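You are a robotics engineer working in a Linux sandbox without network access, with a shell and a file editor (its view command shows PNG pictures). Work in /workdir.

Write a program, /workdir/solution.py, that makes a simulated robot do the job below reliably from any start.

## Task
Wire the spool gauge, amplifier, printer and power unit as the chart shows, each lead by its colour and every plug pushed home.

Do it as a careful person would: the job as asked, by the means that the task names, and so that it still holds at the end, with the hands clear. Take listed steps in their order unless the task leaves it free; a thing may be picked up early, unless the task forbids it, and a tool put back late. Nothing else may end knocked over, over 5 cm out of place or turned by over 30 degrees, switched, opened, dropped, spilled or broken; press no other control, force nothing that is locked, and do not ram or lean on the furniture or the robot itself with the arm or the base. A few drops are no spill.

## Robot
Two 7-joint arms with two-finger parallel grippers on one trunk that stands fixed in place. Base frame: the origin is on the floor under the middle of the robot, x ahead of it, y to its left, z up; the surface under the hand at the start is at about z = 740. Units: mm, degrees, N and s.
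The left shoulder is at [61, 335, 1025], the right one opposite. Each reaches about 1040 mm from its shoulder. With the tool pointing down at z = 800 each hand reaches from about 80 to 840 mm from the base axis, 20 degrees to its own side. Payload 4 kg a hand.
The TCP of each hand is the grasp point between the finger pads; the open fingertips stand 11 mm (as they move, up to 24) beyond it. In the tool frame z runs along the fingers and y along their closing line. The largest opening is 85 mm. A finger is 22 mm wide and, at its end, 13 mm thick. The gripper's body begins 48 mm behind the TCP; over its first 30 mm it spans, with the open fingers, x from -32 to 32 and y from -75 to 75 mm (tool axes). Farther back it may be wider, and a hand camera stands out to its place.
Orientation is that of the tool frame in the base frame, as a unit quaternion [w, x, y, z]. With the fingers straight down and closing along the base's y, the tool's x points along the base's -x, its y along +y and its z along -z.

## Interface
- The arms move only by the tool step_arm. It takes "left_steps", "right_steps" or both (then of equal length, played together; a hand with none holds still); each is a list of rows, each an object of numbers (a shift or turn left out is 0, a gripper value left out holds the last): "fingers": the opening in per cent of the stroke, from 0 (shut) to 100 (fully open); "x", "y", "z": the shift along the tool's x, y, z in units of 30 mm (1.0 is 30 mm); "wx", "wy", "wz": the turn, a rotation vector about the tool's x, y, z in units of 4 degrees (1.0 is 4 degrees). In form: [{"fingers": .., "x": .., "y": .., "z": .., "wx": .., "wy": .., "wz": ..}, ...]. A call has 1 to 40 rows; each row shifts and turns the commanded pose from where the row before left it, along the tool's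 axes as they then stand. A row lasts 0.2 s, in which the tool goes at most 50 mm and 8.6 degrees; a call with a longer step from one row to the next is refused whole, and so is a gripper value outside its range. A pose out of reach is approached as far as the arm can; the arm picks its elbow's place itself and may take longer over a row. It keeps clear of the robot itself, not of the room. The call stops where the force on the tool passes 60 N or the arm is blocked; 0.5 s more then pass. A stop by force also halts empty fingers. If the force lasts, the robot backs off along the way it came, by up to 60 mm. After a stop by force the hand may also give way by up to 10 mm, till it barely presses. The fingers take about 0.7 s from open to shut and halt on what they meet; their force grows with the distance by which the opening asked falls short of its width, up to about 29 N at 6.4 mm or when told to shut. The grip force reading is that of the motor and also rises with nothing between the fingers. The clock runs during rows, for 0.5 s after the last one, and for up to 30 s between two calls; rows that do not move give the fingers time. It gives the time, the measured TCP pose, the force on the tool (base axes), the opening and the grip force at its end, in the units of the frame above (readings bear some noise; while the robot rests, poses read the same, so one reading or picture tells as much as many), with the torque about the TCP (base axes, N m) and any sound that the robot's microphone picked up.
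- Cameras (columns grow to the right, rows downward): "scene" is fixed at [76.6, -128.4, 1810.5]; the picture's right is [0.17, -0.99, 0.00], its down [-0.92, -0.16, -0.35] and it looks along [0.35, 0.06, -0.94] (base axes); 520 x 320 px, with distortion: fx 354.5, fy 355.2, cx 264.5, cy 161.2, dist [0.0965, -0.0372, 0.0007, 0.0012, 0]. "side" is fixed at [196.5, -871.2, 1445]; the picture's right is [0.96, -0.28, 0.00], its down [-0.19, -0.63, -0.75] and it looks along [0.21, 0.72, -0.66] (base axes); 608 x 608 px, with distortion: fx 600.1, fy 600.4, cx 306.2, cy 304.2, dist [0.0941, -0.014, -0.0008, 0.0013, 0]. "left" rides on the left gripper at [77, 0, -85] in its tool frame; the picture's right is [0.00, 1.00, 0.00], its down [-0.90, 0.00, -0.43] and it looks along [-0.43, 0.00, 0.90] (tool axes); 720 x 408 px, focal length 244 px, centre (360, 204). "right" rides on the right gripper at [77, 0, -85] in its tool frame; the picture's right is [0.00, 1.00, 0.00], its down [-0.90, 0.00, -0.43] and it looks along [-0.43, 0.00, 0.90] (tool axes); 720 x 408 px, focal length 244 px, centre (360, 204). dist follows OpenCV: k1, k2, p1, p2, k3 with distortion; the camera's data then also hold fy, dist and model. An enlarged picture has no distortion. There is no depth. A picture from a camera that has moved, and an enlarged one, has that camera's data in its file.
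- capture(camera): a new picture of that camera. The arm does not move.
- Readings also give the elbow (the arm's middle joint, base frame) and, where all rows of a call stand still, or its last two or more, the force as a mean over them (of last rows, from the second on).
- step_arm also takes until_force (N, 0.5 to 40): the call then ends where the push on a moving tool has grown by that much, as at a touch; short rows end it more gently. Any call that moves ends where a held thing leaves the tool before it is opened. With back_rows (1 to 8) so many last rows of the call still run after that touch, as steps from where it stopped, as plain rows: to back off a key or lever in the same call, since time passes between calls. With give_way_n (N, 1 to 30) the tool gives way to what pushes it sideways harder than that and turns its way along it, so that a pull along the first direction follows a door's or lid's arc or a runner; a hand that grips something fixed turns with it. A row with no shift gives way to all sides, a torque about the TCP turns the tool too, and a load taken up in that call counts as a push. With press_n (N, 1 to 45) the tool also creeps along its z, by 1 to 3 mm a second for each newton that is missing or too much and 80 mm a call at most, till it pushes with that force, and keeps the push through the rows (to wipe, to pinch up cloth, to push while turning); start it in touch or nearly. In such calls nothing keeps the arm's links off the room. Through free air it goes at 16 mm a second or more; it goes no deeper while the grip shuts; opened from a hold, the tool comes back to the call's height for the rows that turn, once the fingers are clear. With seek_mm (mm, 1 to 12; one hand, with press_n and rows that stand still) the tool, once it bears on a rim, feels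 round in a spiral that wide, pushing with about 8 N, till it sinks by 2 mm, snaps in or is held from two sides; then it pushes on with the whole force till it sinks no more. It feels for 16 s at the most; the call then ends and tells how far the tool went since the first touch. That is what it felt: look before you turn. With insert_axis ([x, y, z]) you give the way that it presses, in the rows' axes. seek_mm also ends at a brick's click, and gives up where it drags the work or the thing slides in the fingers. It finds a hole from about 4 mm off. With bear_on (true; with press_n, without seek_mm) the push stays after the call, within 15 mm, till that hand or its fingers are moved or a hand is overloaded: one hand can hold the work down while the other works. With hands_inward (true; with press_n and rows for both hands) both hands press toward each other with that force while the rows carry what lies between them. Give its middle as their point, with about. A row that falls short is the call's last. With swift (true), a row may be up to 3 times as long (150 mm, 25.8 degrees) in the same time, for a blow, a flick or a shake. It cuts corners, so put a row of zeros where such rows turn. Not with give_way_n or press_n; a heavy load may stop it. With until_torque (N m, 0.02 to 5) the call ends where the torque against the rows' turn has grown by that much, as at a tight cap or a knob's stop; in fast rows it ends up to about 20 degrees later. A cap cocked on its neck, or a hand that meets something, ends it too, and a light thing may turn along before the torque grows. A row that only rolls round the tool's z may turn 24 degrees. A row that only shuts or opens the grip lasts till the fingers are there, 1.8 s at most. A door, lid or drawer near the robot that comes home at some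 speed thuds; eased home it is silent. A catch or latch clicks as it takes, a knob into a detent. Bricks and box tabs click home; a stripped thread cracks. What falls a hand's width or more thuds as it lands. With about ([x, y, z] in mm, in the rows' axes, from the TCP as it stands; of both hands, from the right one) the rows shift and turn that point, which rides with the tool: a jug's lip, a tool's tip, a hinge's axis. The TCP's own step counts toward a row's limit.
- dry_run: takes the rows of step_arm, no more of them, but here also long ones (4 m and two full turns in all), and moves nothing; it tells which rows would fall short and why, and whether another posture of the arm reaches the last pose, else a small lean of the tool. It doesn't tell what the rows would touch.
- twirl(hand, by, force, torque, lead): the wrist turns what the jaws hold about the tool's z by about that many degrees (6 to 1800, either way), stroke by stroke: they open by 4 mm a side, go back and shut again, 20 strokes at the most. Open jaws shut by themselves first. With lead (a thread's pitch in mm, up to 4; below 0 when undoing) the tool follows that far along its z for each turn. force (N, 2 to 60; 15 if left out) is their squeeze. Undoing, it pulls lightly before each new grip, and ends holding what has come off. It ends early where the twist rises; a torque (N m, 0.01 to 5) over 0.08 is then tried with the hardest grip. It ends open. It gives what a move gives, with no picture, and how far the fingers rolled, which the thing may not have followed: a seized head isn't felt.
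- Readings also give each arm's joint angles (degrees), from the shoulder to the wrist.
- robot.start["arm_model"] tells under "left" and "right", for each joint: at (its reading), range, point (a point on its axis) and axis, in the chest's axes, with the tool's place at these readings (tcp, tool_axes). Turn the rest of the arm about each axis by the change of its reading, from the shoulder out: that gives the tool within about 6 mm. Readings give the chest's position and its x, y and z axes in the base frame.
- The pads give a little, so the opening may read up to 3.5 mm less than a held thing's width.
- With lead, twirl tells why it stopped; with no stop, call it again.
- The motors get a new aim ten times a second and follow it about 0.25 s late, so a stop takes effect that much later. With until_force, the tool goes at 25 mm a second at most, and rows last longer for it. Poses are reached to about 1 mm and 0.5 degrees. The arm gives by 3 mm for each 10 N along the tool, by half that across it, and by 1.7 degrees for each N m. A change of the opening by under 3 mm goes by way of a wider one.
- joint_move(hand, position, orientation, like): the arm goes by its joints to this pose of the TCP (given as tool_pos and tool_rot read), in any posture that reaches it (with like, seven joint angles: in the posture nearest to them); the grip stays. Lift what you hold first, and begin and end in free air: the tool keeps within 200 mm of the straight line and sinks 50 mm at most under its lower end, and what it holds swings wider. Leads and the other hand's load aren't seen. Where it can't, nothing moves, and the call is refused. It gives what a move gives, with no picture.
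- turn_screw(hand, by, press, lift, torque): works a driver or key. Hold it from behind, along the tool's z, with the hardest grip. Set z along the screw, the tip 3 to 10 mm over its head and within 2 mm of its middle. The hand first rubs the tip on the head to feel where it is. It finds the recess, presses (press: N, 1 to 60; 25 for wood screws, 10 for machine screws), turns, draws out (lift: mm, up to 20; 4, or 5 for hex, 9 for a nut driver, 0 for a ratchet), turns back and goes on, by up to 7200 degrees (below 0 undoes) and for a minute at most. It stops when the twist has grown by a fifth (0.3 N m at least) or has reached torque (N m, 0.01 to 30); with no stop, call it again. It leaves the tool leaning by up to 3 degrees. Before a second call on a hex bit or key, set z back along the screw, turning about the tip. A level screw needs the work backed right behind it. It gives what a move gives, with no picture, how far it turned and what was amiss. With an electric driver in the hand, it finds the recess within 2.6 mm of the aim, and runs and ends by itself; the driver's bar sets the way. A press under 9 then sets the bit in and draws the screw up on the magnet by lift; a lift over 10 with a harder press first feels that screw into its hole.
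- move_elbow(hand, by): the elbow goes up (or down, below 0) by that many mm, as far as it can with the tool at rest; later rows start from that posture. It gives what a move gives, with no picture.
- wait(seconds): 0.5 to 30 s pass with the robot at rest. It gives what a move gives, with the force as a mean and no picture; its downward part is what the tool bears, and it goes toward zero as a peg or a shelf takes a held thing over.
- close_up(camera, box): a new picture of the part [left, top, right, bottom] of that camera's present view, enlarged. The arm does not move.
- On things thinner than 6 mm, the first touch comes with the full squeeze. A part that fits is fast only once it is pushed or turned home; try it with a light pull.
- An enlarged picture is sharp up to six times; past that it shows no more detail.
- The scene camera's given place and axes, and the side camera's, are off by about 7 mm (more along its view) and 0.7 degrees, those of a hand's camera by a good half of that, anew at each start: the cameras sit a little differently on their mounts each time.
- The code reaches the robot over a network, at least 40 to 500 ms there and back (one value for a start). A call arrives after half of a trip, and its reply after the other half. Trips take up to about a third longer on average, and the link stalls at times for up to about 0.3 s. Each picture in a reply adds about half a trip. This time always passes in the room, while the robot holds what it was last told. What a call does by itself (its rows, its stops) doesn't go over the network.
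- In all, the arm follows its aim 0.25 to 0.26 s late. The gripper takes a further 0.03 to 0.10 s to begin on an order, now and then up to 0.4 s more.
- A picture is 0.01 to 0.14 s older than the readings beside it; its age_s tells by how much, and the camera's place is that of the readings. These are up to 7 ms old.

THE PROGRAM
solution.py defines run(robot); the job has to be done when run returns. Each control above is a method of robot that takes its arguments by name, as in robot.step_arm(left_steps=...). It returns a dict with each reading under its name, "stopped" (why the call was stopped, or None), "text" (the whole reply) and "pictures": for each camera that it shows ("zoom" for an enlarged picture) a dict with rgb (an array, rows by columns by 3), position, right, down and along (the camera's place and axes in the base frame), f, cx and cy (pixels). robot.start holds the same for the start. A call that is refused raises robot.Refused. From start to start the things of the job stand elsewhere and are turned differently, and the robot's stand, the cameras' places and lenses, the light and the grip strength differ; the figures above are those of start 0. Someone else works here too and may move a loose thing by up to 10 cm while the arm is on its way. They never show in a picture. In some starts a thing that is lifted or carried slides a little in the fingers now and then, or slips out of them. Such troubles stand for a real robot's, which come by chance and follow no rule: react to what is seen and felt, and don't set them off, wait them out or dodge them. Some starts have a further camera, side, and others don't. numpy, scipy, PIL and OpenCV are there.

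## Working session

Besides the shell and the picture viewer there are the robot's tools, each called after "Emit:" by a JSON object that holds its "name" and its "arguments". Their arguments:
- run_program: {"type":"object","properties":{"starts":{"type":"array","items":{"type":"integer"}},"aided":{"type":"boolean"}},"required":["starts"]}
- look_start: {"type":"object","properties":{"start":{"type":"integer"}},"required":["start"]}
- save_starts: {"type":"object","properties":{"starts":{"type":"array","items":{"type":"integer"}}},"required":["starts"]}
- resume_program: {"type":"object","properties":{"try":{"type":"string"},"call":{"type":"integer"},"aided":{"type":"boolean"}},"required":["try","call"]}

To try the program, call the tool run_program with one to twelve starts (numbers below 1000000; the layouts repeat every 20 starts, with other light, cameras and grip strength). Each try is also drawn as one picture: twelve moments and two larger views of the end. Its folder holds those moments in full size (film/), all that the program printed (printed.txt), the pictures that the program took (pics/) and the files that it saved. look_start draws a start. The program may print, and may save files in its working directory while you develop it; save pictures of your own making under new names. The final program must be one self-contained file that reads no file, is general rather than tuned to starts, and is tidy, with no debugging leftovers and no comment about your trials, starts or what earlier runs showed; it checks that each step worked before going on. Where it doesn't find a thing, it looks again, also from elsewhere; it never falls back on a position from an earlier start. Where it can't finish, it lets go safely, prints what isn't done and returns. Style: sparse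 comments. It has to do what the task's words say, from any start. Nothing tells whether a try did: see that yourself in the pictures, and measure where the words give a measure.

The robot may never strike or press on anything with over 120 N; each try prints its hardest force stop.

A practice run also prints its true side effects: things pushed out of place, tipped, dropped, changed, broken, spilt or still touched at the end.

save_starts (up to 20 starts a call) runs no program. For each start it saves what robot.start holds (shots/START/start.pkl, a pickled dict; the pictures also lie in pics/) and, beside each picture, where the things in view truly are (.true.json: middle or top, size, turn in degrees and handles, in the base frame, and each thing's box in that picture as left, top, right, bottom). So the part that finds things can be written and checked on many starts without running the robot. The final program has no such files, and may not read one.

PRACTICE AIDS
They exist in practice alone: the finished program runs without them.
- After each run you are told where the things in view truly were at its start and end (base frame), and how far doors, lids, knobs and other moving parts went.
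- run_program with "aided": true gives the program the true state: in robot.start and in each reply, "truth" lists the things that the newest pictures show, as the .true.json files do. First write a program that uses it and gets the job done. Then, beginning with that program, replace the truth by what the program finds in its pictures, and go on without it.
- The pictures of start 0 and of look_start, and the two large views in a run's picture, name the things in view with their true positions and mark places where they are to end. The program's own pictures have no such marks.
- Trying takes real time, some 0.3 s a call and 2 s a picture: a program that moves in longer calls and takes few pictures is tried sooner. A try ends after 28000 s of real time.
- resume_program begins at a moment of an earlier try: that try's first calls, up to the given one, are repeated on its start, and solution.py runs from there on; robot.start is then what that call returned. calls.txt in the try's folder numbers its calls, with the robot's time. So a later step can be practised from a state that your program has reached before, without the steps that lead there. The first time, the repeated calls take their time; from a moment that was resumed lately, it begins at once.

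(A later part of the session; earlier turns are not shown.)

Emit:
{"name": "run_program", "arguments": {"starts": [0,2,7,16], "aided": true}}

```text
start 0: the program ran to its end; ended at 602 s after 326 calls; force stops 0; side effects: none; picture: runs/007_start0/film.png
truly, at the start (base frame, mm): red lead middle [497.0, 36.0, 743.0]; red plug middle [491.0, 310.0, 747.0], turned 2.0 degrees; red plug middle [470.0, -236.0, 747.0], turned 165.0 degrees; yellow lead middle [326.0, -37.0, 743.0]; yellow plug middle [339.0, 237.0, 747.0], turned -2.0 degrees; yellow plug middle [318.0, -312.0, 747.0], turned 178.0 degrees; green lead middle [416.0, 35.0, 743.0]; green plug middle [417.0, 309.0, 747.0], turned -1.0 degrees; green plug middle [405.0, -240.0, 747.0], turned 176.0 degrees; blue lead middle [295.0, -218.0, 743.0]; blue plug middle [280.0, 56.0, 747.0], turned 2.0 degrees; blue plug middle [304.0, -493.0, 747.0], turned -178.0 degrees; white lead middle [493.0, -313.0, 743.0]; white plug middle [534.0, -84.0, 746.0], turned -9.0 degrees; white plug middle [450.0, -542.0, 746.0], turned 170.0 degrees; black lead middle [407.0, -114.0, 744.0]
truly, at the end (base frame, mm): red lead middle [446.0, 99.0, 758.0]; red plug middle [574.0, 247.0, 780.0], turned -90.0 degrees; red plug middle [574.0, -33.0, 781.0], turned -91.0 degrees; yellow lead middle [454.0, 32.0, 765.0]; yellow plug middle [574.0, 199.0, 781.0], turned -91.0 degrees; yellow plug middle [574.0, -128.0, 780.0], turned -91.0 degrees; green lead middle [438.0, 53.0, 760.0]; green plug middle [574.0, 151.0, 781.0], turned -89.0 degrees; green plug middle [574.0, 14.0, 780.0], turned -88.0 degrees; blue lead middle [435.0, 13.0, 759.0]; blue plug middle [574.0, 103.0, 781.0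], turned -89.0 degrees; blue plug middle [574.0, -81.0, 781.0], turned -91.0 degrees; white lead middle [455.0, -268.0, 761.0]; white plug middle [573.0, -177.0, 781.0], turned -89.0 degrees; white plug middle [573.0, -335.0, 781.0], turned -89.0 degrees; black lead middle [462.0, -346.0, 760.0]

start 2: the program ran to its end; ended at 1709 s after 817 calls; force stops 0; side effects: none; picture: runs/007_start2/film.png
truly, at the start (base frame, mm): red lead middle [462.0, 126.0, 743.0]; red plug middle [465.0, 400.0, 747.0], turned 0.0 degrees; red plug middle [422.0, -144.0, 747.0], turned 162.0 degrees; yellow lead middle [382.0, 12.0, 744.0]; yellow plug middle [432.0, 281.0, 747.0], turned -10.0 degrees; yellow plug middle [338.0, -259.0, 747.0], turned 171.0 degrees; green lead middle [388.0, 45.0, 744.0]; green plug middle [368.0, 319.0, 747.0], turned 2.0 degrees; green plug middle [406.0, -229.0, 747.0], turned -177.0 degrees; blue lead middle [303.0, -97.0, 743.0]; blue plug middle [276.0, 176.0, 747.0], turned 5.0 degrees; blue plug middle [326.0, -371.0, 747.0], turned -175.0 degrees; white lead middle [371.0, -137.0, 743.0]; white plug middle [351.0, 96.0, 746.0], turned 5.0 degrees; white plug middle [389.0, -370.0, 746.0], turned -175.0 degrees; black lead middle [486.0, -112.0, 743.0]
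truly, at the end (base frame, mm): red lead middle [483.0, 159.0, 757.0]; red plug middle [574.0, 347.0, 780.0], turned -89.0 degrees; red plug middle [573.0, 66.0, 781.0], turned -88.0 degrees; yellow lead middle [456.0, 135.0, 759.0]; yellow plug middle [574.0, 299.0, 780.0], turned -90.0 degrees; yellow plug middle [574.0, -29.0, 780.0], turned -91.0 degrees; green lead middle [436.0, 175.0, 757.0]; green plug middle [574.0, 251.0, 779.0], turned -97.0 degrees; green plug middle [574.0, 115.0, 781.0], turned -90.0 degrees; blue lead middle [434.0, 108.0, 758.0]; blue plug middle [574.0, 203.0, 780.0], turned -90.0 degrees; blue plug middle [573.0, 19.0, 779.0], turned -88.0 degrees; white lead middle [490.0, -97.0, 758.0]; white plug middle [573.0, -75.0, 779.0], turned -95.0 degrees; white plug middle [573.0, -234.0, 780.0], turned -94.0 degrees; black lead middle [480.0, -201.0, 749.0]
Not finished: too many tries
No plug is home in socket 12 V of the amplifier.

start 7: the program ran to its end; ended at 1360 s after 885 calls; force stops 0; side effects: none; picture: runs/007_start7/film.png
truly, at the start (base frame, mm): red lead middle [493.0, -160.0, 743.0]; red plug middle [488.0, 114.0, 747.0], turned 0.0 degrees; red plug middle [493.0, -435.0, 747.0], turned -180.0 degrees; yellow lead middle [279.0, -12.0, 743.0]; yellow plug middle [289.0, 262.0, 747.0], turned -2.0 degrees; yellow plug middle [274.0, -286.0, 747.0], turned 178.0 degrees; green lead middle [440.0, -88.0, 744.0]; green plug middle [463.0, 186.0, 747.0], turned -6.0 degrees; green plug middle [400.0, -359.0, 747.0], turned 171.0 degrees; blue lead middle [304.0, -226.0, 743.0]; blue plug middle [326.0, 48.0, 747.0], turned -5.0 degrees; blue plug middle [277.0, -499.0, 747.0],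 turned 175.0 degrees; white lead middle [423.0, -196.0, 743.0]; white plug middle [412.0, 37.0, 746.0], turned 3.0 degrees; white plug middle [437.0, -428.0, 746.0], turned 177.0 degrees; black lead middle [354.0, -276.0, 743.0]
truly, at the end (base frame, mm): red lead middle [398.0, 33.0, 759.0]; red plug middle [477.0, -11.0, 747.0], turned -32.0 degrees; red plug middle [524.0, 197.0, 781.0], turned -89.0 degrees; yellow lead middle [405.0, -4.0, 759.0]; yellow plug middle [524.0, 149.0, 780.0], turned -90.0 degrees; yellow plug middle [524.0, -179.0, 779.0], turned -91.0 degrees; green lead middle [409.0, -38.0, 751.0]; green plug middle [523.0, 101.0, 780.0], turned -88.0 degrees; green plug middle [483.0, -63.0, 748.0], turned -128.0 degrees; blue lead middle [407.0, -40.0, 757.0]; blue plug middle [524.0, 53.0, 780.0], turned -89.0 degrees; blue plug middle [524.0, -131.0, 779.0], turned -89.0 degrees; white lead middle [325.0, 79.0, 756.0]; white plug middle [356.0, -98.0, 750.0], turned 44.0 degrees; white plug middle [312.0, 153.0, 752.0], turned -116.0 degrees; black lead middle [241.0, -38.0, 743.0]
Not finished: too many tries
No plug is home in socket DATA of the printer.

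start 16: the program ran to its end; ended at 1759 s after 904 calls; force stops 0; side effects: none; picture: runs/007_start16/film.png
truly, at the start (base frame, mm): red lead middle [560.0, -24.0, 743.0]; red plug middle [580.0, 249.0, 747.0], turned -5.0 degrees; red plug middle [535.0, -298.0, 747.0], turned 175.0 degrees; yellow lead middle [310.0, -135.0, 743.0]; yellow plug middle [312.0, 140.0, 747.0], turned 0.0 degrees; yellow plug middle [312.0, -409.0, 747.0], turned 180.0 degrees; green lead middle [393.0, -197.0, 743.0]; green plug middle [365.0, 76.0, 747.0], turned 4.0 degrees; green plug middle [415.0, -471.0, 747.0], turned -175.0 degrees; blue lead middle [347.0, -263.0, 744.0]; blue plug middle [411.0, 3.0, 748.0], turned -23.0 degrees; blue plug middle [309.0, -535.0, 747.0], turned 172.0 degrees; white lead middle [437.0, -408.0, 743.0]; white plug middle [419.0, -176.0, 746.0], turned 4.0 degrees; white plug middle [455.0, -641.0, 746.0], turned -176.0 degrees; black lead middle [561.0, -300.0, 743.0]
truly, at the end (base frame, mm): red lead middle [448.0, -8.0, 759.0]; red plug middle [574.0, 147.0, 780.0], turned -89.0 degrees; red plug middle [574.0, -133.0, 781.0], turned -90.0 degrees; yellow lead middle [456.0, -63.0, 758.0]; yellow plug middle [574.0, 99.0, 780.0], turned -90.0 degrees; yellow plug middle [574.0, -229.0, 781.0], turned -85.0 degrees; green lead middle [514.0, -121.0, 770.0]; green plug middle [574.0, 50.0, 780.0], turned -87.0 degrees; green plug middle [573.0, -86.0, 780.0], turned -86.0 degrees; blue lead middle [494.0, -140.0, 758.0]; blue plug middle [574.0, 3.0, 780.0], turned -90.0 degrees; blue plug middle [574.0, -181.0, 780.0], turned -89.0 degrees; white lead middle [488.0, -316.0, 767.0]; white plug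 middle [573.0, -277.0, 781.0], turned -90.0 degrees; white plug middle [574.0, -435.0, 780.0], turned -90.0 degrees; black lead middle [521.0, -375.0, 774.0]
```

```bash
cd /workdir && ls && ls runs | tail -20 && wc -l src/*.py dev/*.py && cat dev/build.sh && cat dev/log.py
```

```text
dev
pics
runs
shots
solution.py
src
start0
v
002_start0
003_start0
004_start0
005_start1
005_start12
005_start14
005_start7
006_start0
006_start11
006_start13
006_start2
007_start0
007_start16
007_start2
007_start7
   97 src/a_head.py
  165 src/b_units.py
   60 src/c_chart.py
  278 src/d_plugs.py
  178 src/e_arms.py
  574 src/f_job.py
   59 dev/base.py
    6 dev/c1.py
    7 dev/c2.py
   16 dev/coarse.py
   67 dev/exp1.py
  103 dev/fit1.py
   26 dev/fit2.py
   37 dev/fit3.py
   21 dev/k2.py
   36 dev/kin.py
   65 dev/log.py
   22 dev/m1.py
   17 dev/m2.py
    4 dev/m3.py
    6 dev/m4.py
   10 dev/m5.py
   11 dev/m6.py
   23 dev/m7.py
   27 dev/m8.py
   14 dev/mont.py
   17 dev/near.py
   24 dev/rl.py
    9 dev/rl2.py
 1979 total
#!/bin/sh
cd /workdir
if [ "$1" = final ]; then cat src/[a-y]_*.py > solution.py; else cat src/[a-y]_*.py $1 dev/log.py > solution.py; fi
python3 -c "exec(compile(open('/workdir/solution.py').read(),'solution.py','exec'))" && wc -l solution.py

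# ---- development wrapper
import pickle as _pk, time as _tm, traceback as _tb
np.set_printoptions(precision=1,suppress=True,linewidth=200)
class _Log:
    def __init__(s,robot):
        s.r=robot;s.start=robot.start;s.Refused=robot.Refused;s.f=open('log.pkl','wb');s.t=open('trace.txt','w');s.n=0;s.truth=robot.start.get('truth');s.stack=[''];s.time=0
        s.dump('start',{},robot.start)
    def dump(s,name,kw,r):
        r2=dict(r);r2['pictures']={k:dict(p,rgb=cv2.imencode('.png',p['rgb'])[1]) for k,p in r.get('pictures',{}).items()}
        _pk.dump((s.n,name,s.stack[-1],kw,r2),s.f);s.f.flush()
    def note(s,*a):
        print(*a,file=s.t,flush=True)
    def __getattr__(s,name):
        def call(**kw):
            s.n+=1
            try: r=getattr(s.r,name)(**kw)
            except s.Refused as e:
                s.note('   #',s.n,name,'REFUSED',e);raise
            if r.get('truth'): s.truth=r['truth']
            s.dump(name,kw,r)
            if 't' in r:
                s.time=r['t']
                hs=[h for h in SIDES if h+'_steps' in kw or kw.get('hand')==h]
                s.note('   #',s.n,name,r['t'],*[f"{h[0]} {r[h+'_tool_pos']} F{r[h+'_contact_force']} w{r[h+'_width']} q{[int(a) for a in r[h+'_joint angles']]}" for h in hs],[l[:110] for l in r['text'].split('\n') if not l.startswith(('left_','right_','t:','chest','left joints','right joints'))] or '')
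            elif name=='dry_run': s.note('   #',s.n,name,r['text'][:200].replace('\n',' '))
            else: s.note('   #',s.n,name,kw.get('camera'),s.stack[-1])
            return r
        return call
def _fmt(a):
    if isinstance(a,Plug): return f'<{a.colour} {a.middle} h{a.heading:.0f} p{a.pitch:.1f} s{a.score:.2f}>'
    if isinstance(a,Hold): return f'<hold {a.offset} lt{a.level_tilt:.1f}>'
    if isinstance(a,Station): return f'<{np.array(list(a.middles.values())).tolist() and np.round(list(a.middles.values()),1).tolist()} h{a.heading:.2f} {a.outline}>'
    if isinstance(a,(tuple,list)): return '('+' '.join(map(_fmt,a))+')'
    if isinstance(a,dict): return '{'+' '.join(f'{k}:{_fmt(v)}' for k,v in a.items())+'}'
    if isinstance(a,np.ndarray): return str(a) if a.size<8 else f'array{a.shape}'
    if isinstance(a,float): return f'{a:.1f}'
    if isinstance(a,(str,int,bool,np.bool_,type(None))): return str(a)
    return ''
def _spy(owner,name,enter=True):
    f=owner[name] if isinstance(owner,dict) else getattr(owner,name)
    def g(*a,**k):
        d='.'*len(LOG.stack)
        if enter:
            LOG.note(d,f'[{LOG.n} {LOG.time:.0f}s]',name,*map(_fmt,a))
            LOG.stack.append(name+' '+next((x.colour for x in a if hasattr(x,'colour')),next((x for x in a if isinstance(x,str) and x in COLOURS),'')))
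        try: r=f(*a,**k)
        finally:
            if enter: LOG.stack.pop()
        if r is not None and not (isinstance(r,list) and not r) or name in('finger_lift','check_hold','look_at_socket','pick'): LOG.note(d,' ',name,'->',_fmt(r),*([_fmt(a[2])] if name=='fit_plug' else []))
        if name in('calibrate',): _pk.dump(([{k:v for k,v in vars(r[0]).items()},r[1]]),open('cal.pkl','wb'))
        return r
    if isinstance(owner,dict): owner[name]=g
    else: setattr(owner,name,g)
for _n in 'find_units shoot_row read_wiring watch connect look_closely pick put_down check_hold deliver push_home look_at_socket inspect_all reseat shift_lead fetch_lost_end tow rake'.split():
    if hasattr(Wiring,_n): _spy(Wiring,_n)
for _n in 'feel_table lower carry loose_plugs'.split(): _spy(Wiring,_n,False)
for _n in 'calibrate finger_lift table_outline read_chart fit_plug'.split(): _spy(globals(),_n,False)
_run=run
def run(robot):
    global LOG
    LOG=_Log(robot)
    try: _run(LOG)
    except Exception: LOG.note(_tb.format_exc());raise
    LOG.note('cpu',_tm.process_time())
```

```bash
cd /workdir && cat src/a_head.py src/b_units.py
```

```text
"""Wires the spool gauge, amplifier, printer and power unit as the chart shows.

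Units: mm, degrees, N. A heading is the turn about the vertical, from base +x.
"""
import cv2
import numpy as np
from scipy import ndimage
from scipy.optimize import least_squares, linear_sum_assignment
from scipy.spatial.transform import Rotation

UP = np.array([0.0, 0.0, 1.0])
SIDES = {"left": 1, "right": -1}
ROUGH_TABLE_Z = 740.0

SOCKET_HEIGHT = 40.3
SOCKET_PITCH = 48.0
UNIT_HEIGHT = 86.0
# Per unit: its sockets from left to right, and the half width of its face.
UNITS = {
    "amplifier": ({"1": "round", "2": "round", "3": "round", "4": "round",
                   "DATA": "flat", "12 V": "small"}, 152.0),
    "gauge": ({"A": "round", "B": "round", "C": "round", "D": "round"}, 99.0),
    "printer": ({"DATA": "flat"}, 50.0),
    "power unit": ({"12 V": "small"}, 41.0),
}
# Shade of the hole and of its bright rim, relative to the unit's face.
SOCKET_SHADES = {"amplifier": (-1.0, 0.0), "gauge": (-1.0, 0.7),
                 "printer": (-1.0, 0.1), "power unit": (-0.1, 1.0)}


# ---------------------------------------------------------------- geometry

def unit(v):
    v = np.asarray(v, float)
    return v / np.linalg.norm(v, axis=-1, keepdims=True)


def wrap(angle):
    return (angle + 180.0) % 360.0 - 180.0


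def ahead(heading):
    a = np.radians(heading)
    return np.stack([np.cos(a), np.sin(a), 0 * a], -1)


def frame(heading, pitch=0.0, roll=0.0):
    """Axes forward, left, up; a positive pitch lifts the forward axis."""
    return Rotation.from_euler("ZYX", [heading, -pitch, roll], degrees=True).as_matrix()


def tool_axes(heading, tilt=0.0, roll=0.0):
    """Fingers down, leaning forward by tilt, with the camera behind them."""
    return frame(heading, 0.0, roll) @ frame(0.0, tilt) @ np.diag([-1.0, 1.0, -1.0])


class View:
    """A picture with its camera; fix is a correction of the camera's mount."""

    def __init__(self, picture, fix=None):
        self.picture = picture
        self.rgb = picture["rgb"]
        self.f = picture["f"]
        self.centre = np.array([picture["cx"], picture["cy"]], float)
        axes = np.array([picture[k] for k in ("right", "down", "along")], float).T
        self.position = np.array(picture["position"], float)
        if fix is not None:
            self.position = self.position + axes @ fix[:3]
            axes = axes @ Rotation.from_rotvec(fix[3:], degrees=True).as_matrix()
        self.axes = axes

    def project(self, points):
        d = (np.asarray(points, float) - self.position) @ self.axes
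        return self.centre - 0.5 + self.f * d[..., :2] / np.maximum(d[..., 2:], 1e-3)

    def scale(self, point):
        """Pixels to the millimetre at that point."""
        return self.f / ((point - self.position) @ self.axes[:, 2])

    def sample(self, image, points):
        uv = np.clip(self.project(points), -9, 9999).astype(np.float32)
        return cv2.remap(image, uv[..., 0], uv[..., 1], cv2.INTER_LINEAR,
                         borderMode=cv2.BORDER_REPLICATE)

    def shows(self, points, margin=1):
        uv = self.project(points)
        size = np.array(self.rgb.shape[1::-1])
        return np.all((uv >= margin) & (uv < size - 1 - margin), -1)

    def clear(self, points):
        """In the picture, and beside or above where the fingers can be."""
        d = (np.asarray(points, float) - self.position) @ self.axes
        u, v = np.abs(d[..., 0]), d[..., 1]
        depth = d[..., 2]
        free = (v < 0.1 * depth) | ((u > 0.72 * depth) & (v < 0.42 * depth))
        return self.shows(points) & free


# ------------------------------------------------------------------- units

def socket_offsets(name):
    labels = list(UNITS[name][0])
    return {s: SOCKET_PITCH * ((len(labels) - 1) / 2 - i) for i, s in enumerate(labels)}


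class Station:
    """The units, each with the middle of its row of sockets, and the row's heading."""

    def __init__(self, middles, heading):
        self.middles, self.heading = middles, heading
        self.axes = frame(heading)
        self.table_z = middles["amplifier"][2] - SOCKET_HEIGHT
        self.outline = None
        self.taken = set()

    def socket(self, name, label):
        return self.middles[name] + self.axes[:, 1] * socket_offsets(name)[label]

    def world(self, local):
        """From axes at the amplifier's middle, on the table."""
        origin = self.middles["amplifier"] - UP * SOCKET_HEIGHT
        return origin + np.asarray(local, float) @ self.axes.T

    def local(self, points):
        return (np.asarray(points, float) - self.world([0, 0, 0])) @ self.axes

    def on_table(self, points, margin):
        near, right, left = self.outline
        x, y, _ = np.moveaxis(self.local(points), -1, 0)
        return (x > near + margin) & (y > right + margin) & (y < left - margin)

    def clearance(self, points):
        """Distance of points from the nearest unit or plug in a socket."""
        p = self.local(points)
        out = np.full(p.shape[:-1], np.inf)
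        for name, middle in self.middles.items():
            m = self.local(middle)
            top = UNIT_HEIGHT + np.clip(p[..., 0] - m[0] - 15, 0, 70)
            gaps = np.stack([m[0] - p[..., 0], np.abs(p[..., 1] - m[1]) - UNITS[name][1],
                             p[..., 2] - top], -1)
            outside = np.linalg.norm(np.maximum(gaps, 0), axis=-1)
            out = np.minimum(out, outside + np.minimum(gaps.max(-1), 0))
        for key in self.taken:
            off = p - self.local(self.socket(*key))
            off[..., 0] -= np.clip(off[..., 0], -36, 0)
            out = np.minimum(out, np.linalg.norm(off, axis=-1) - 8)
        return out


def find_amplifier(view):
    """Looks for six evenly spaced dark holes in a light face."""
    red = view.rgb[..., 0].astype(np.float32)
    step = 2.0
    x, y = np.meshgrid(np.arange(420, 820, step), np.arange(-650, 500, step), indexing="ij")
    grid = np.stack([x, y, np.full_like(x, ROUGH_TABLE_Z + SOCKET_HEIGHT)], -1)
    around = np.min([view.sample(red, grid + [0, 13 * np.cos(a), 13 * np.sin(a)])
                     for a in np.arange(8) * np.pi / 4], 0)
    hole = np.clip((around - view.sample(red, grid)) / np.median(red), 0, 0.5)
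    hole = cv2.dilate(hole * view.shows(grid), np.ones((3, 3)))
    best = (0.0, None)
    for heading in np.arange(-12, 12.1, 1.5):
        row = [ndimage.shift(hole, np.round(-offset * frame(heading)[:2, 1] / step), order=0)
               for offset in socket_offsets("amplifier").values()]
        score = cv2.GaussianBlur((np.mean(row, 0) + np.min(row, 0)) / 2, (0, 0), 1)
        if score.max() > best[0]:
            middle = grid[np.unravel_index(score.argmax(), score.shape)]
            best = (score.max(), Station({"amplifier": middle}, heading))
    return best[1] if best[0] > 0.15 else None


def socket_template(name, label, step):
    y, z = np.meshgrid(*[np.arange(-11, 11.01, step)] * 2)
    outside = {"round": np.hypot(y, z) - 4.6, "small": np.hypot(y, z) - 3.4,
               "flat": np.maximum(np.abs(y) - 6.9, np.abs(z) - 2.95)}[UNITS[name][0][label]]
    hole, rim = SOCKET_SHADES[name]
    within = [np.clip(0.5 - (outside - d) / step, 0, 1) for d in (0.0, 0.7)]
    shades = hole * within[0] + rim * (within[1] - within[0])
    return cv2.GaussianBlur(shades.astype(np.float32), (0, 0), 0.45 / step)


def socket_scores(view, name, label, middle, heading, half_width, half_height, step):
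    """How well each point of the face around middle looks like that socket."""
    y, z = np.meshgrid(np.arange(-half_width - 11, half_width + 11.01, step),
                       np.arange(-half_height - 11, half_height + 11.01, step))
    grid = middle + y[..., None] * frame(heading)[:, 1] + z[..., None] * UP
    face = view.sample(view.rgb.max(2).astype(np.float32), grid)
    score = cv2.matchTemplate(face, socket_template(name, label, step), cv2.TM_CCOEFF_NORMED)
    edge = round(11 / step)
    seen = cv2.erode(view.clear(grid).astype(np.uint8), np.ones((edge + 1, edge + 1)))
    inner = np.s_[edge:edge + score.shape[0], edge:edge + score.shape[1]]
    return score * seen[inner], grid[inner]


def find_unit(views, station, name):
    """Looks along the row, beside the units already known, for this unit's sockets."""
    step, best = 0.5, (0.55, None)
    offsets = socket_offsets(name)
    for view in views:
        score, grid = socket_scores(view, name, next(iter(offsets)), station.middles["amplifier"],
                                    station.heading, 600, 14, step)
        score = cv2.dilate(score, np.ones((7, 9)))
        score = np.mean([np.roll(score, -round(o / step), 1) for o in offsets.values()], 0)
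        for other, middle in station.middles.items():
            gap = np.abs((grid - middle) @ station.axes[:, 1])
            score[gap < UNITS[name][1] + UNITS[other][1] - 10] = 0
        if score.max() > best[0]:
            point = grid[score >= score.max() - 1e-6].mean(0)
            ray = point - view.position
            level = station.middles["amplifier"][2]
            best = (score.max(), view.position + ray * (level - view.position[2]) / ray[2])
    return best[1]


def measure_socket(view, station, name, label, reach):
    """The socket's pixel in this view, or None."""
    score, grid = socket_scores(view, name, label, station.socket(name, label),
                                station.heading, reach, reach, 0.25)
    if score.max() < (0.6 if name == "power unit" else 0.72):
        return None
    weight = np.maximum(score - (score.max() - 0.06), 0)
    if max(weight[[0, -1]].max(), weight[:, [0, -1]].max()) > 0:
        return None
    return view.project((grid * weight[..., None]).sum((0, 1)) / weight.sum())


def calibrate(shots, station, table_z):
    """Fits the units' places and both camera mounts to the sockets in (side, picture) shots."""
    names = list(station.middles)

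    def unpack(v):
        middles = {n: np.array([*v[14 + 2 * i:16 + 2 * i], v[13]]) for i, n in enumerate(names)}
        return Station(middles, v[12]), {"left": v[:6], "right": v[6:12]}

    def errors(v, marks):
        model, fixes = unpack(v)
        out = [(v - guess) / spread, model.local(list(model.middles.values()))[:, 0] / 1.0]
        for (side, picture), seen in zip(shots, marks):
            view = View(picture, fixes[side])
            for key, pixel in seen.items():
                point = model.socket(*key)
                mm_per_pixel = np.linalg.norm(point - view.position) / view.f
                out.append((view.project(point) - pixel) * mm_per_pixel / 0.15)
        return np.concatenate(out)

    guess = np.concatenate([np.zeros(12), [station.heading, table_z + SOCKET_HEIGHT]]
                           + [station.middles[n][:2] for n in names])
    spread = np.array([3, 3, 3, 0.4, 0.4, 0.4] * 2 + [3, 0.2] + [30] * 2 * len(names))
    values = guess
    for reach in (14, 4):
        model, fixes = unpack(values)
        marks = []
        for side, picture in shots:
            view = View(picture, fixes[side])
            found = {(n, s): measure_socket(view, model, n, s, reach) for n in names
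                     for s in UNITS[n][0] if view.clear(model.socket(n, s))}
            marks.append({key: pixel for key, pixel in found.items() if pixel is not None})
        fit = least_squares(errors, values, args=(marks,), loss="soft_l1", f_scale=2.0)
        values = fit.x
    model, fixes = unpack(values)
    model.outline = station.outline
    return model, fixes
```

```bash
cd /workdir && cat src/d_plugs.py src/e_arms.py
```

```text
# ------------------------------------------------------------------- plugs

# Per colour: log(R/G), log(B/G) and log brightness, relative to the table.
COLOURS = {"red": (1.25, -0.17, 0), "yellow": (0.3, -1.55, 0), "green": (-0.66, -0.59, 0),
           "blue": (-0.47, 0.59, 0), "white": (0.11, -0.09, 0.36), "black": (0.05, -0.03, -1.25)}
PLUG_KINDS = {"white": "flat", "black": "small"}
# Per kind: half width and half height of the body, and the length of its pin.
PLUG_SIZES = {"round": (7.7, 7.5, 11.0), "small": (6.7, 6.6, 9.0), "flat": (9.0, 6.0, 9.0)}
PIN_SECTIONS = {"round": (3.9, 3.9), "small": (2.6, 2.6), "flat": (5.9, 1.8)}
BODY = 15.0  # half length of a plug's body; its middle is the plug's origin, x points at the pin
BOOT = 12.0
CABLE = 2.0


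def plug_size(colour):
    return PLUG_SIZES[PLUG_KINDS.get(colour, "round")]


def tones(rgb):
    r, g, b = np.moveaxis(np.log(rgb.astype(np.float32) + 8), -1, 0)
    return np.stack([r - g, b - g, (r + g + b) / 3], -1)


def likeness(tone, colour):
    """From 0 (table, or another colour) to 1, for tones relative to the table."""
    target = np.array(COLOURS[colour], np.float32)
    if colour in PLUG_KINDS:
        least, full = (0.1, 0.25) if colour == "white" else (-0.65, -1.0)
        stray = np.linalg.norm(tone[..., :2] - target[:2], axis=-1)
        return np.clip((tone[..., 2] - least) / (full - least), 0, 1) \
            * np.clip(2 - stray / 0.17, 0, 1)
    target[2] = 0
    square = target @ target
    amount = tone @ target / square
    stray = np.abs(tone[..., 0] * target[1] - tone[..., 1] * target[0]) / square
    return np.clip(2 * amount - 0.35 - 3 * np.maximum(stray - 0.2 * np.abs(amount), 0), 0, 1)


def blur(image, sigma):
    """A wide blur, worked out at a coarser scale."""
    small = cv2.resize(image, None, fx=0.25, fy=0.25, interpolation=cv2.INTER_AREA)
    return cv2.resize(cv2.GaussianBlur(small, (0, 0), sigma / 4), image.shape[1::-1])


class Map:
    """The table from above in one view: for each cell, how much it looks like each lead."""

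    def __init__(self, view, station, low, high, step):
        self.view, self.station = view, station
        self.low, self.step = np.array(low, float), step
        x, y = np.meshgrid(np.arange(low[0], high[0], step), np.arange(low[1], high[1], step),
                           indexing="ij")
        grid = station.world(np.stack([x, y, np.full_like(x, 6.0)], -1))
        on_face = station.world(np.stack([0 * y[:1], y[:1], 0 * y[:1]], -1))
        self.seen = view.clear(grid) & ((x < -5) | (station.clearance(on_face) > 45))
        own = view.sample(tones(view.rgb), grid)
        middle = self.seen & (x > -300) & (np.abs(y) < 500)
        base = np.median(own[middle][::7] if middle.sum() > 99 else own[::7, ::7].reshape(-1, 3), 0)
        self.table = base
        for _ in range(2):
            off = own - base
            bare = self.seen & (np.linalg.norm(off[..., :2], axis=-1) < 0.08) \
                & (np.abs(off[..., 2]) < 0.25)
            weight = bare.astype(np.float32)
            base = base + blur(off * weight[..., None], 25 / step) \
                / (blur(weight, 25 / step)[..., None] + 0.02)
        self.bare = bare
        self.layers = {c: likeness(own - base, c) * self.seen for c in COLOURS}

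    def cells(self, points):
        return (self.station.local(points)[..., :2] - self.low) / self.step

    def point(self, cell, height=0.0):
        return self.station.world([*(self.low + np.asarray(cell) * self.step), height])

    def at(self, layer, points):
        cells = self.cells(points).astype(np.float32)
        flat = cells.reshape(-1, cells.shape[-2] if cells.ndim > 1 else 1, 2)
        values = cv2.remap(layer.astype(np.float32, copy=False), flat[..., 1], flat[..., 0],
                           cv2.INTER_LINEAR)
        return values.reshape(cells.shape[:-1])

    def plugs(self, colour):
        """Likely plugs of this colour, the best first."""
        layer = self.layers[colour]
        half, height, _ = plug_size(colour)
        thick = cv2.GaussianBlur(layer, (0, 0), 0.7 * half / self.step)
        peaks = (thick > 0.42) & (thick == cv2.dilate(thick, np.ones((13, 13))))
        peaks &= blur(layer, 16 / self.step) < 0.5
        cells = [c for c in np.argwhere(peaks)[np.argsort(-thick[peaks])]
                 if self.station.on_table(self.point(c), -12)][:6]

        def patch(xs, ys):
            return np.array([(x, y, 0) for x in xs for y in ys], float)
        parts = [(patch(np.linspace(-12, 12, 7), [-0.6 * half, 0, 0.6 * half]), 0.8),
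                 (patch([19, 22, 25], [-0.7 * half, 0, 0.7 * half]), -0.3),
                 (patch([30, 35, 40], [-2, 2]), -0.15),
                 (patch(np.linspace(-12, 12, 5), [-half - 5, half + 5]), -0.5),
                 (patch([-21, -25], [-half, half]), -0.2),
                 (patch([-19, -23, -27, -32, -37], [0]), 0.25)]
        offsets = np.concatenate([p for p, _ in parts])
        weights = np.concatenate([np.full(len(p), w / len(p)) for p, w in parts])
        headings = np.arange(-180, 180, 5.0)
        turned = offsets[:, :1] * ahead(headings)[:, None] \
            + offsets[:, 1:2] * ahead(headings + 90)[:, None]
        shifts = patch(np.arange(-8, 8.1, 2), np.arange(-8, 8.1, 2))
        found = []
        for cell in cells:
            middles = self.point(cell, height) + shifts
            score = self.at(layer, middles[:, None, None] + turned) @ weights
            i, k = np.unravel_index(score.argmax(), score.shape)
            found.append(Plug(colour, middles[i], headings[k], score=score[i, k]))
        return distinct([plug for plug in found if plug.score > 0.45], 14)


def distinct(plugs, distance):
    plugs = sorted(plugs, key=lambda plug: -plug.score)
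    return [a for i, a in enumerate(plugs)
            if all(np.linalg.norm(a.middle - b.middle) > distance for b in plugs[:i])]


def table_outline(maps):
    """The table's near edge and its two ends, in the station's axes."""
    near, ends = [], []
    for m in maps:
        size = round(9 / m.step)
        cable = (sum(m.layers[c] for c in COLOURS if c not in PLUG_KINDS) > 0.3) & m.seen
        top = cv2.morphologyEx((m.bare | cable).astype(np.uint8), cv2.MORPH_OPEN,
                               np.ones((size, size)))
        parts, count = ndimage.label(top)
        own = parts[round((-250 - m.low[0]) / m.step):, round((-300 - m.low[1]) / m.step):
                    round((300 - m.low[1]) / m.step)]
        cells = np.argwhere(np.isin(parts, np.unique(own[own > 0]))) * m.step + m.low
        near.append(np.percentile(cells[:, 0], 0.3))
        ends.extend(np.percentile(cells[:, 1], [0.1, 99.9]))
    return max(near), min(ends), max(ends)



class Plug:
    """A plug's colour and place, and how well a picture bore them out."""

    def __init__(self, colour, middle, heading, pitch=0.0, score=0.0):
        self.colour, self.middle, self.score = colour, np.asarray(middle, float), score
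        self.heading, self.pitch = heading, pitch
        self.half, self.height, self.pin = plug_size(colour)

    def at(self, local):
        return self.middle + np.asarray(local, float) @ frame(self.heading, self.pitch).T

    def parts(self):
        """Corners of the body, boot, pin and start of the cable, in the plug's axes."""
        kind = PLUG_KINDS.get(self.colour, "round")
        circle = ahead(np.arange(0, 360, 15))[:, :2]
        section = np.sign(circle) * np.abs(circle) ** (0.2 if kind == "flat" else 1)
        size, pin = np.array([self.half, self.height]), PIN_SECTIONS[kind]
        edge = 1.3 if kind == "flat" else 0.5

        def part(ring, *cuts):
            return np.concatenate([np.insert(ring * r, 0, x, 1) for x, r in cuts])
        return [part(section, (-BODY, size - edge), (edge - BODY, size),
                     (BODY - edge, size), (BODY, size - edge)),
                part(circle, (-BODY - BOOT, 2.8), (-BODY, 4.3)),
                part(section, (BODY, pin), (BODY + self.pin - 1.2, pin)),
                part(circle, (-BODY - BOOT - 4, CABLE), (-BODY - BOOT, CABLE))]

    def outline(self, view, with_pin):
        """Points a millimetre apart on the silhouette, with their normals in the picture."""
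        parts = self.parts()
        pixels = [view.project(self.at(p)).astype(np.float32) for p in parts]
        hulls = [cv2.convexHull(uv, returnPoints=False)[:, 0] for uv in pixels]
        mm = view.scale(self.middle)
        found = []
        for i in range(3 if with_pin else 2):
            ring = np.append(hulls[i], hulls[i][0])
            knots = np.cumsum([0, *np.linalg.norm(np.diff(pixels[i][ring], axis=0), axis=1)])
            along = np.arange(0, knots[-1], mm)
            points = np.array([np.interp(along, knots, c) for c in parts[i][ring].T]).T
            uv = view.project(self.at(points))
            normals = unit(np.roll(uv, -1, 0) - np.roll(uv, 1, 0)) @ [[0, -1], [1, 0]]
            others = [pixels[k][hulls[k]] for k in range(4) if k != i]
            free = [all(cv2.pointPolygonTest(o, tuple(p), True) < -0.3 * mm for o in others)
                    for p in uv]
            found.append(np.hstack([points, normals])[free])
        return np.split(np.concatenate(found), [3], 1)


def fit_plug(view, table, guess, spread, with_pin=True):
    """Fits the silhouette; spread is the doubt along, across and up, in heading and in pitch."""
    mm = view.scale(guess.middle)
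    tone = tones(view.rgb) - table
    image = np.dstack([tone * [2.5, 2.5, 1], likeness(tone, guess.colour)]).astype(np.float32)
    soft = cv2.GaussianBlur(image, (0, 0), 0.5 * mm), max(1, 0.7 * mm)
    sharp = cv2.GaussianBlur(image, (0, 0), max(0.7, 0.15 * mm)), max(1, 0.25 * mm)
    level = frame(guess.heading)
    forward = unit(view.project(guess.at([1, 0, 0])) - view.project(guess.middle))
    spread = np.array(spread, float)
    random = np.random.default_rng(0)

    def changed(v):
        return Plug(guess.colour, guess.middle + level @ v[:3],
                    guess.heading + v[3], guess.pitch + v[4])

    def scores(changes, outline, image, reach):
        points, normals = outline
        turns = Rotation.from_euler("ZY", (changes[:, 3:] + [guess.heading, guess.pitch]) * [1, -1],
                                    degrees=True).inv().as_matrix()
        uv = view.project(guess.middle + (changes[:, :3] @ level.T)[:, None] + points @ turns)
        inner, outer = (cv2.remap(image, (uv + side * reach * normals).astype(np.float32), None,
                                  cv2.INTER_LINEAR, borderMode=cv2.BORDER_REPLICATE)
                        for side in (-1, 1))
        step = inner - outer
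        edge = np.linalg.norm(step[..., :3], axis=-1)
        evidence = edge / (edge + 0.15) + 0.5 * step[..., 3] * (points[:, 0] <= BODY)
        weights = 1 + 2 * np.abs(normals @ forward)
        return evidence @ weights / weights.sum() - 0.005 * ((changes / spread) ** 2).sum(1)

    changes = random.normal(size=(3000, 5)) * spread
    seeds = []
    for v in changes[np.argsort(-scores(changes, guess.outline(view, with_pin), *soft))[:150]]:
        if all(np.linalg.norm((v - w) / [1, 1, 1, 3, 3]) > 2.5 for w in seeds):
            seeds.append(v)
    fits = []
    for v in seeds[:3]:
        cover = np.diag(np.minimum(spread, [1.5, 1, 1.5, 3, 4]) ** 2)
        outline = changed(v).outline(view, with_pin)
        for stage in [soft] * 3 + [sharp] * 6:
            changes = random.multivariate_normal(v, cover, 200)
            best = changes[np.argsort(-scores(changes, outline, *stage))[:25]]
            cover = 0.8 * (best - v).T @ (best - v) / len(best) + 0.2 * cover
            v = best.mean(0)
        fits.append(changed(v))
        fits[-1].score = scores(v[None], outline, *sharp)[0]
    return max(fits, key=lambda plug: plug.score)


class Survey:
    """The whole table, from the maps of both hands."""

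    def __init__(self, maps):
        self.maps, self.grid, self.station = maps, maps[0], maps[0].station
        self.layers = {c: np.max([m.layers[c] for m in maps], 0) for c in COLOURS}

    def others(self, colour):
        return np.max([layer for c, layer in self.layers.items() if c != colour], 0)

    def plugs(self, colour):
        return distinct([plug for m in self.maps for plug in m.plugs(colour)], 22)

    def trace(self, colour, start, heading, length):
        """Points 6 mm apart along the cable, from start on, as far as it can be followed."""
        own, others = self.layers[colour], self.others(colour)
        own = cv2.GaussianBlur(own, (0, 0), 1)
        turns = np.arange(-36, 37, 3)
        points, blind = [np.asarray(start, float)], 0
        while len(points) * 6 < length and blind < 6:
            rays = points[-1] + ahead(heading + turns)[:, None] * np.arange(4, 25, 2)[:, None]
            seen = self.grid.at(own, rays)
            score = np.maximum(seen, 0.3 * self.grid.at(others, rays)).mean(1) - 1e-4 * turns ** 2
            best = score.argmax()
            blind = blind + 1 if seen[best, :3].max() < 0.3 else 0
            heading += turns[best]
            points.append(points[-1] + 6 * ahead(heading))
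            if not self.station.on_table(points[-1], -5) and self.station.on_table(points[-2], -5):
                break
        return np.array(points[:len(points) - blind])

    def free_spot(self, near, colour=None):
        """A place close to near with room for a plug and for the fingers around it."""
        taken = self.others(colour) > 0.4
        room = ndimage.distance_transform_edt(~taken)[::4, ::4] * self.grid.step
        cells = np.stack(np.indices(room.shape), -1) * 4
        local = self.grid.low + cells * self.grid.step
        points = self.station.world(np.insert(local, 2, 0, -1))
        score = 5 * np.minimum(room, 30) - np.linalg.norm((points - near)[..., :2], axis=-1)
        score[(local[..., 0] > -95) | ~self.station.on_table(points, 60)] = -np.inf
        return points[np.unravel_index(score.argmax(), score.shape)]

# -------------------------------------------------------------------- arms

# A pose of a hand is [x, y, z, heading, tilt, roll].
CAMERA_IN_TOOL = np.array([77.0, 0.0, -85.0])
FINGER_REACH = 23.7
FINGER_HALF_WIDTH = 11.0
STROKE = 85.0
# Elbow out and wrist turned over: joint 7 then has room to both sides.
HOME_JOINTS = [-50, 25, -88, 90, -155, -88, -38]


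def pose_of(position, heading, tilt=0.0, roll=0.0):
    return np.array([*position, heading, tilt, roll], float)


def moved(pose, shift):
    return pose + np.concatenate([shift, np.zeros(3)])


def tip_drop(tilt):
    """How far the lowest corner of the fingers lies under the TCP."""
    return FINGER_REACH * np.cos(np.radians(tilt)) + FINGER_HALF_WIDTH * np.sin(np.radians(tilt))


def hand_points(pose, gap):
    """Corners of the fingers, their links, the gripper's body and the camera."""
    corners = [(FINGER_HALF_WIDTH, gap / 2 + 13, FINGER_REACH), (14, gap / 2 + 22, 0),
               (14, gap / 2 + 33, -27), (20, 20, -22), (12, 56, -50), (12, 64, -68), (38, 40, -75)]
    points = [(x * a, y * b, z) for x, y, z in corners for a in (-1, 1) for b in (-1, 0, 1)]
    points += [CAMERA_IN_TOOL + [20, y, 10] for y in (-25, 25)]
    return pose[:3] + np.array(points) @ tool_axes(*pose[3:]).T


def rows_between(poses):
    rows = []
    for a, b in zip(poses, poses[1:]):
        axes = tool_axes(*a[3:])
        shift = (b[:3] - a[:3]) @ axes / 30
        turn = Rotation.from_matrix(axes.T @ tool_axes(*b[3:])).as_rotvec(degrees=True) / 4
        rows.append(dict(zip(("x", "y", "z", "wx", "wy", "wz"), map(float, [*shift, *turn]))))
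    return rows


def eased(poses, speed):
    """Poses one row apart along the path, with a soft start and end."""
    poses = np.array(poses)
    steps = np.diff(poses, axis=0)
    lengths = np.maximum(np.linalg.norm(steps[:, :3], axis=1) / speed,
                         np.linalg.norm(steps[:, 3:], axis=1) / min(7.5, speed / 4)) + 1e-6
    knots = np.concatenate([[0], np.cumsum(lengths)])
    count = 1
    while True:
        pace = np.minimum(1, np.minimum(np.arange(1, count + 1) / 2, np.arange(count, 0, -1) / 3))
        if pace.sum() >= knots[-1]:
            break
        count += 1
    along = np.concatenate([[0], np.cumsum(pace)]) * knots[-1] / pace.sum()
    return np.array([np.interp(along, knots, column) for column in poses.T]).T


class Arms:
    """Moves the hands by poses, and takes their cameras' pictures."""

    def __init__(self, robot):
        self.robot, self.reply = robot, robot.start
        self.aim = {side: np.zeros(6) for side in SIDES}
        self.aim = {side: self.pose(side) for side in SIDES}
        self.fixes = {side: None for side in SIDES}

    def pose(self, side):
        w, x, y, z = self.reply[side + "_tool_rot"]
        axes = Rotation.from_quat([x, y, z, w]).as_matrix() @ np.diag([-1.0, 1.0, -1.0])
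        heading, roll, lean = Rotation.from_matrix(axes).as_euler("ZXY", degrees=True)
        before = self.aim[side][3]
        return pose_of(self.reply[side + "_tool_pos"], before + wrap(heading - before), -lean, roll)

    def width(self, side):
        return self.reply[side + "_width"]

    def heard(self, sound):
        return sound in str(self.reply.get("heard"))

    def play(self, rows, **options):
        count = max(map(len, rows.values()))
        for i in range(0, count, 40):
            steps = {side + "_steps": (own + [{}] * count)[i:min(i + 40, count)]
                     for side, own in rows.items()}
            self.reply = self.robot.step_arm(**steps, **options)
            if self.reply["stopped"]:
                break
        return not self.reply["stopped"]

    def move(self, paths, speed=45.0, gap=None, rest=0, **options):
        """Follows {side: [poses]}; true if every hand got to its last pose."""
        rows = {side: rows_between(eased([self.aim[side], *path], speed)) + [{}] * rest
                for side, path in paths.items()}
        if gap is not None:
            for own in rows.values():
                own[0]["fingers"] = float(np.clip(100 * gap / STROKE, 0, 100))
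        done = self.play(rows, **options)
        for side, path in paths.items():
            self.aim[side] = path[-1].copy()
            miss = np.abs(self.pose(side) - path[-1])
            short = miss[:3].max() > 8 or miss[3:].max() > 2.5
            if short or rest or self.reply["stopped"]:
                self.aim[side] = self.pose(side)
            done = done and not short
        return done

    def settle(self, *sides):
        for _ in range(4):
            before = [self.pose(side) for side in sides]
            self.play({side: [{}] for side in sides})
            if max(np.abs(self.pose(s) - b)[:3].max() for s, b in zip(sides, before)) < 0.35:
                break
        for side in sides:
            self.aim[side] = self.pose(side)

    def grip(self, side, gap):
        self.play({side: [{"fingers": float(100 * gap / STROKE)}]})
        return self.width(side)

    def press(self, side, direction, force, seek):
        """Feels for a hole along this direction and pushes in."""
        axis = direction @ tool_axes(*self.aim[side][3:])
        self.play({side: [{}] * 3}, press_n=force, seek_mm=seek, insert_axis=axis.tolist())
        self.aim[side] = self.pose(side)

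    def can_follow(self, paths):
        rows = {}
        for side, path in paths.items():
            poses = [self.aim[side]]
            for pose in path:
                pieces = int(np.abs(pose - poses[-1])[3] // 100) + 1
                poses.extend(np.linspace(poses[-1], pose, pieces + 1)[1:])
            rows[side] = rows_between(poses)
        count = max(map(len, rows.values()))
        try:
            reply = self.robot.dry_run(**{side + "_steps": (own + [{}] * count)[:count]
                                          for side, own in rows.items()})
        except self.robot.Refused:
            return False
        return "would fall short" not in reply["text"]

    def in_posture(self, side):
        return self.reply[side + "_joint angles"][5] * HOME_JOINTS[5] > 0

    def take_posture(self, side, pose):
        x, y, z, w = Rotation.from_matrix(tool_axes(*pose[3:])).as_quat()
        try:
            self.reply = self.robot.joint_move(
                hand=side, position=[float(v) for v in pose[:3]],
                orientation=[float(v) for v in (w, x, y, z)], like=HOME_JOINTS)
        except self.robot.Refused:
            return False
        self.aim[side] = pose.copy()
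        self.aim[side] = self.pose(side)
        return not self.reply["stopped"]

    def look(self, side, points=None, box=None):
        """A view from this hand's camera, enlarged to these points or this box."""
        if points is not None:
            pose = self.pose(side)
            axes = tool_axes(*pose[3:])
            mount = dict(self.robot.start["pictures"][side],
                         position=pose[:3] + axes @ CAMERA_IN_TOOL, right=axes[:, 1],
                         down=axes @ unit([-0.9, 0, -0.43]), along=axes @ unit([-0.43, 0, 0.9]))
            uv = View(mount, self.fixes[side]).project(points).reshape(-1, 2)
            box = [*uv.min(0), *uv.max(0)]
        if box is None:
            return View(self.robot.capture(camera=side)["pictures"][side], self.fixes[side])
        height, width = self.robot.start["pictures"][side]["rgb"].shape[:2]
        low = np.clip(box[:2], 0, [width - 40, height - 40])
        high = np.clip(box[2:], low + 40, [width, height])
        reply = self.robot.close_up(camera=side, box=[int(v) for v in (*low, *high)])
        return View(reply["pictures"]["zoom"], self.fixes[side])
```

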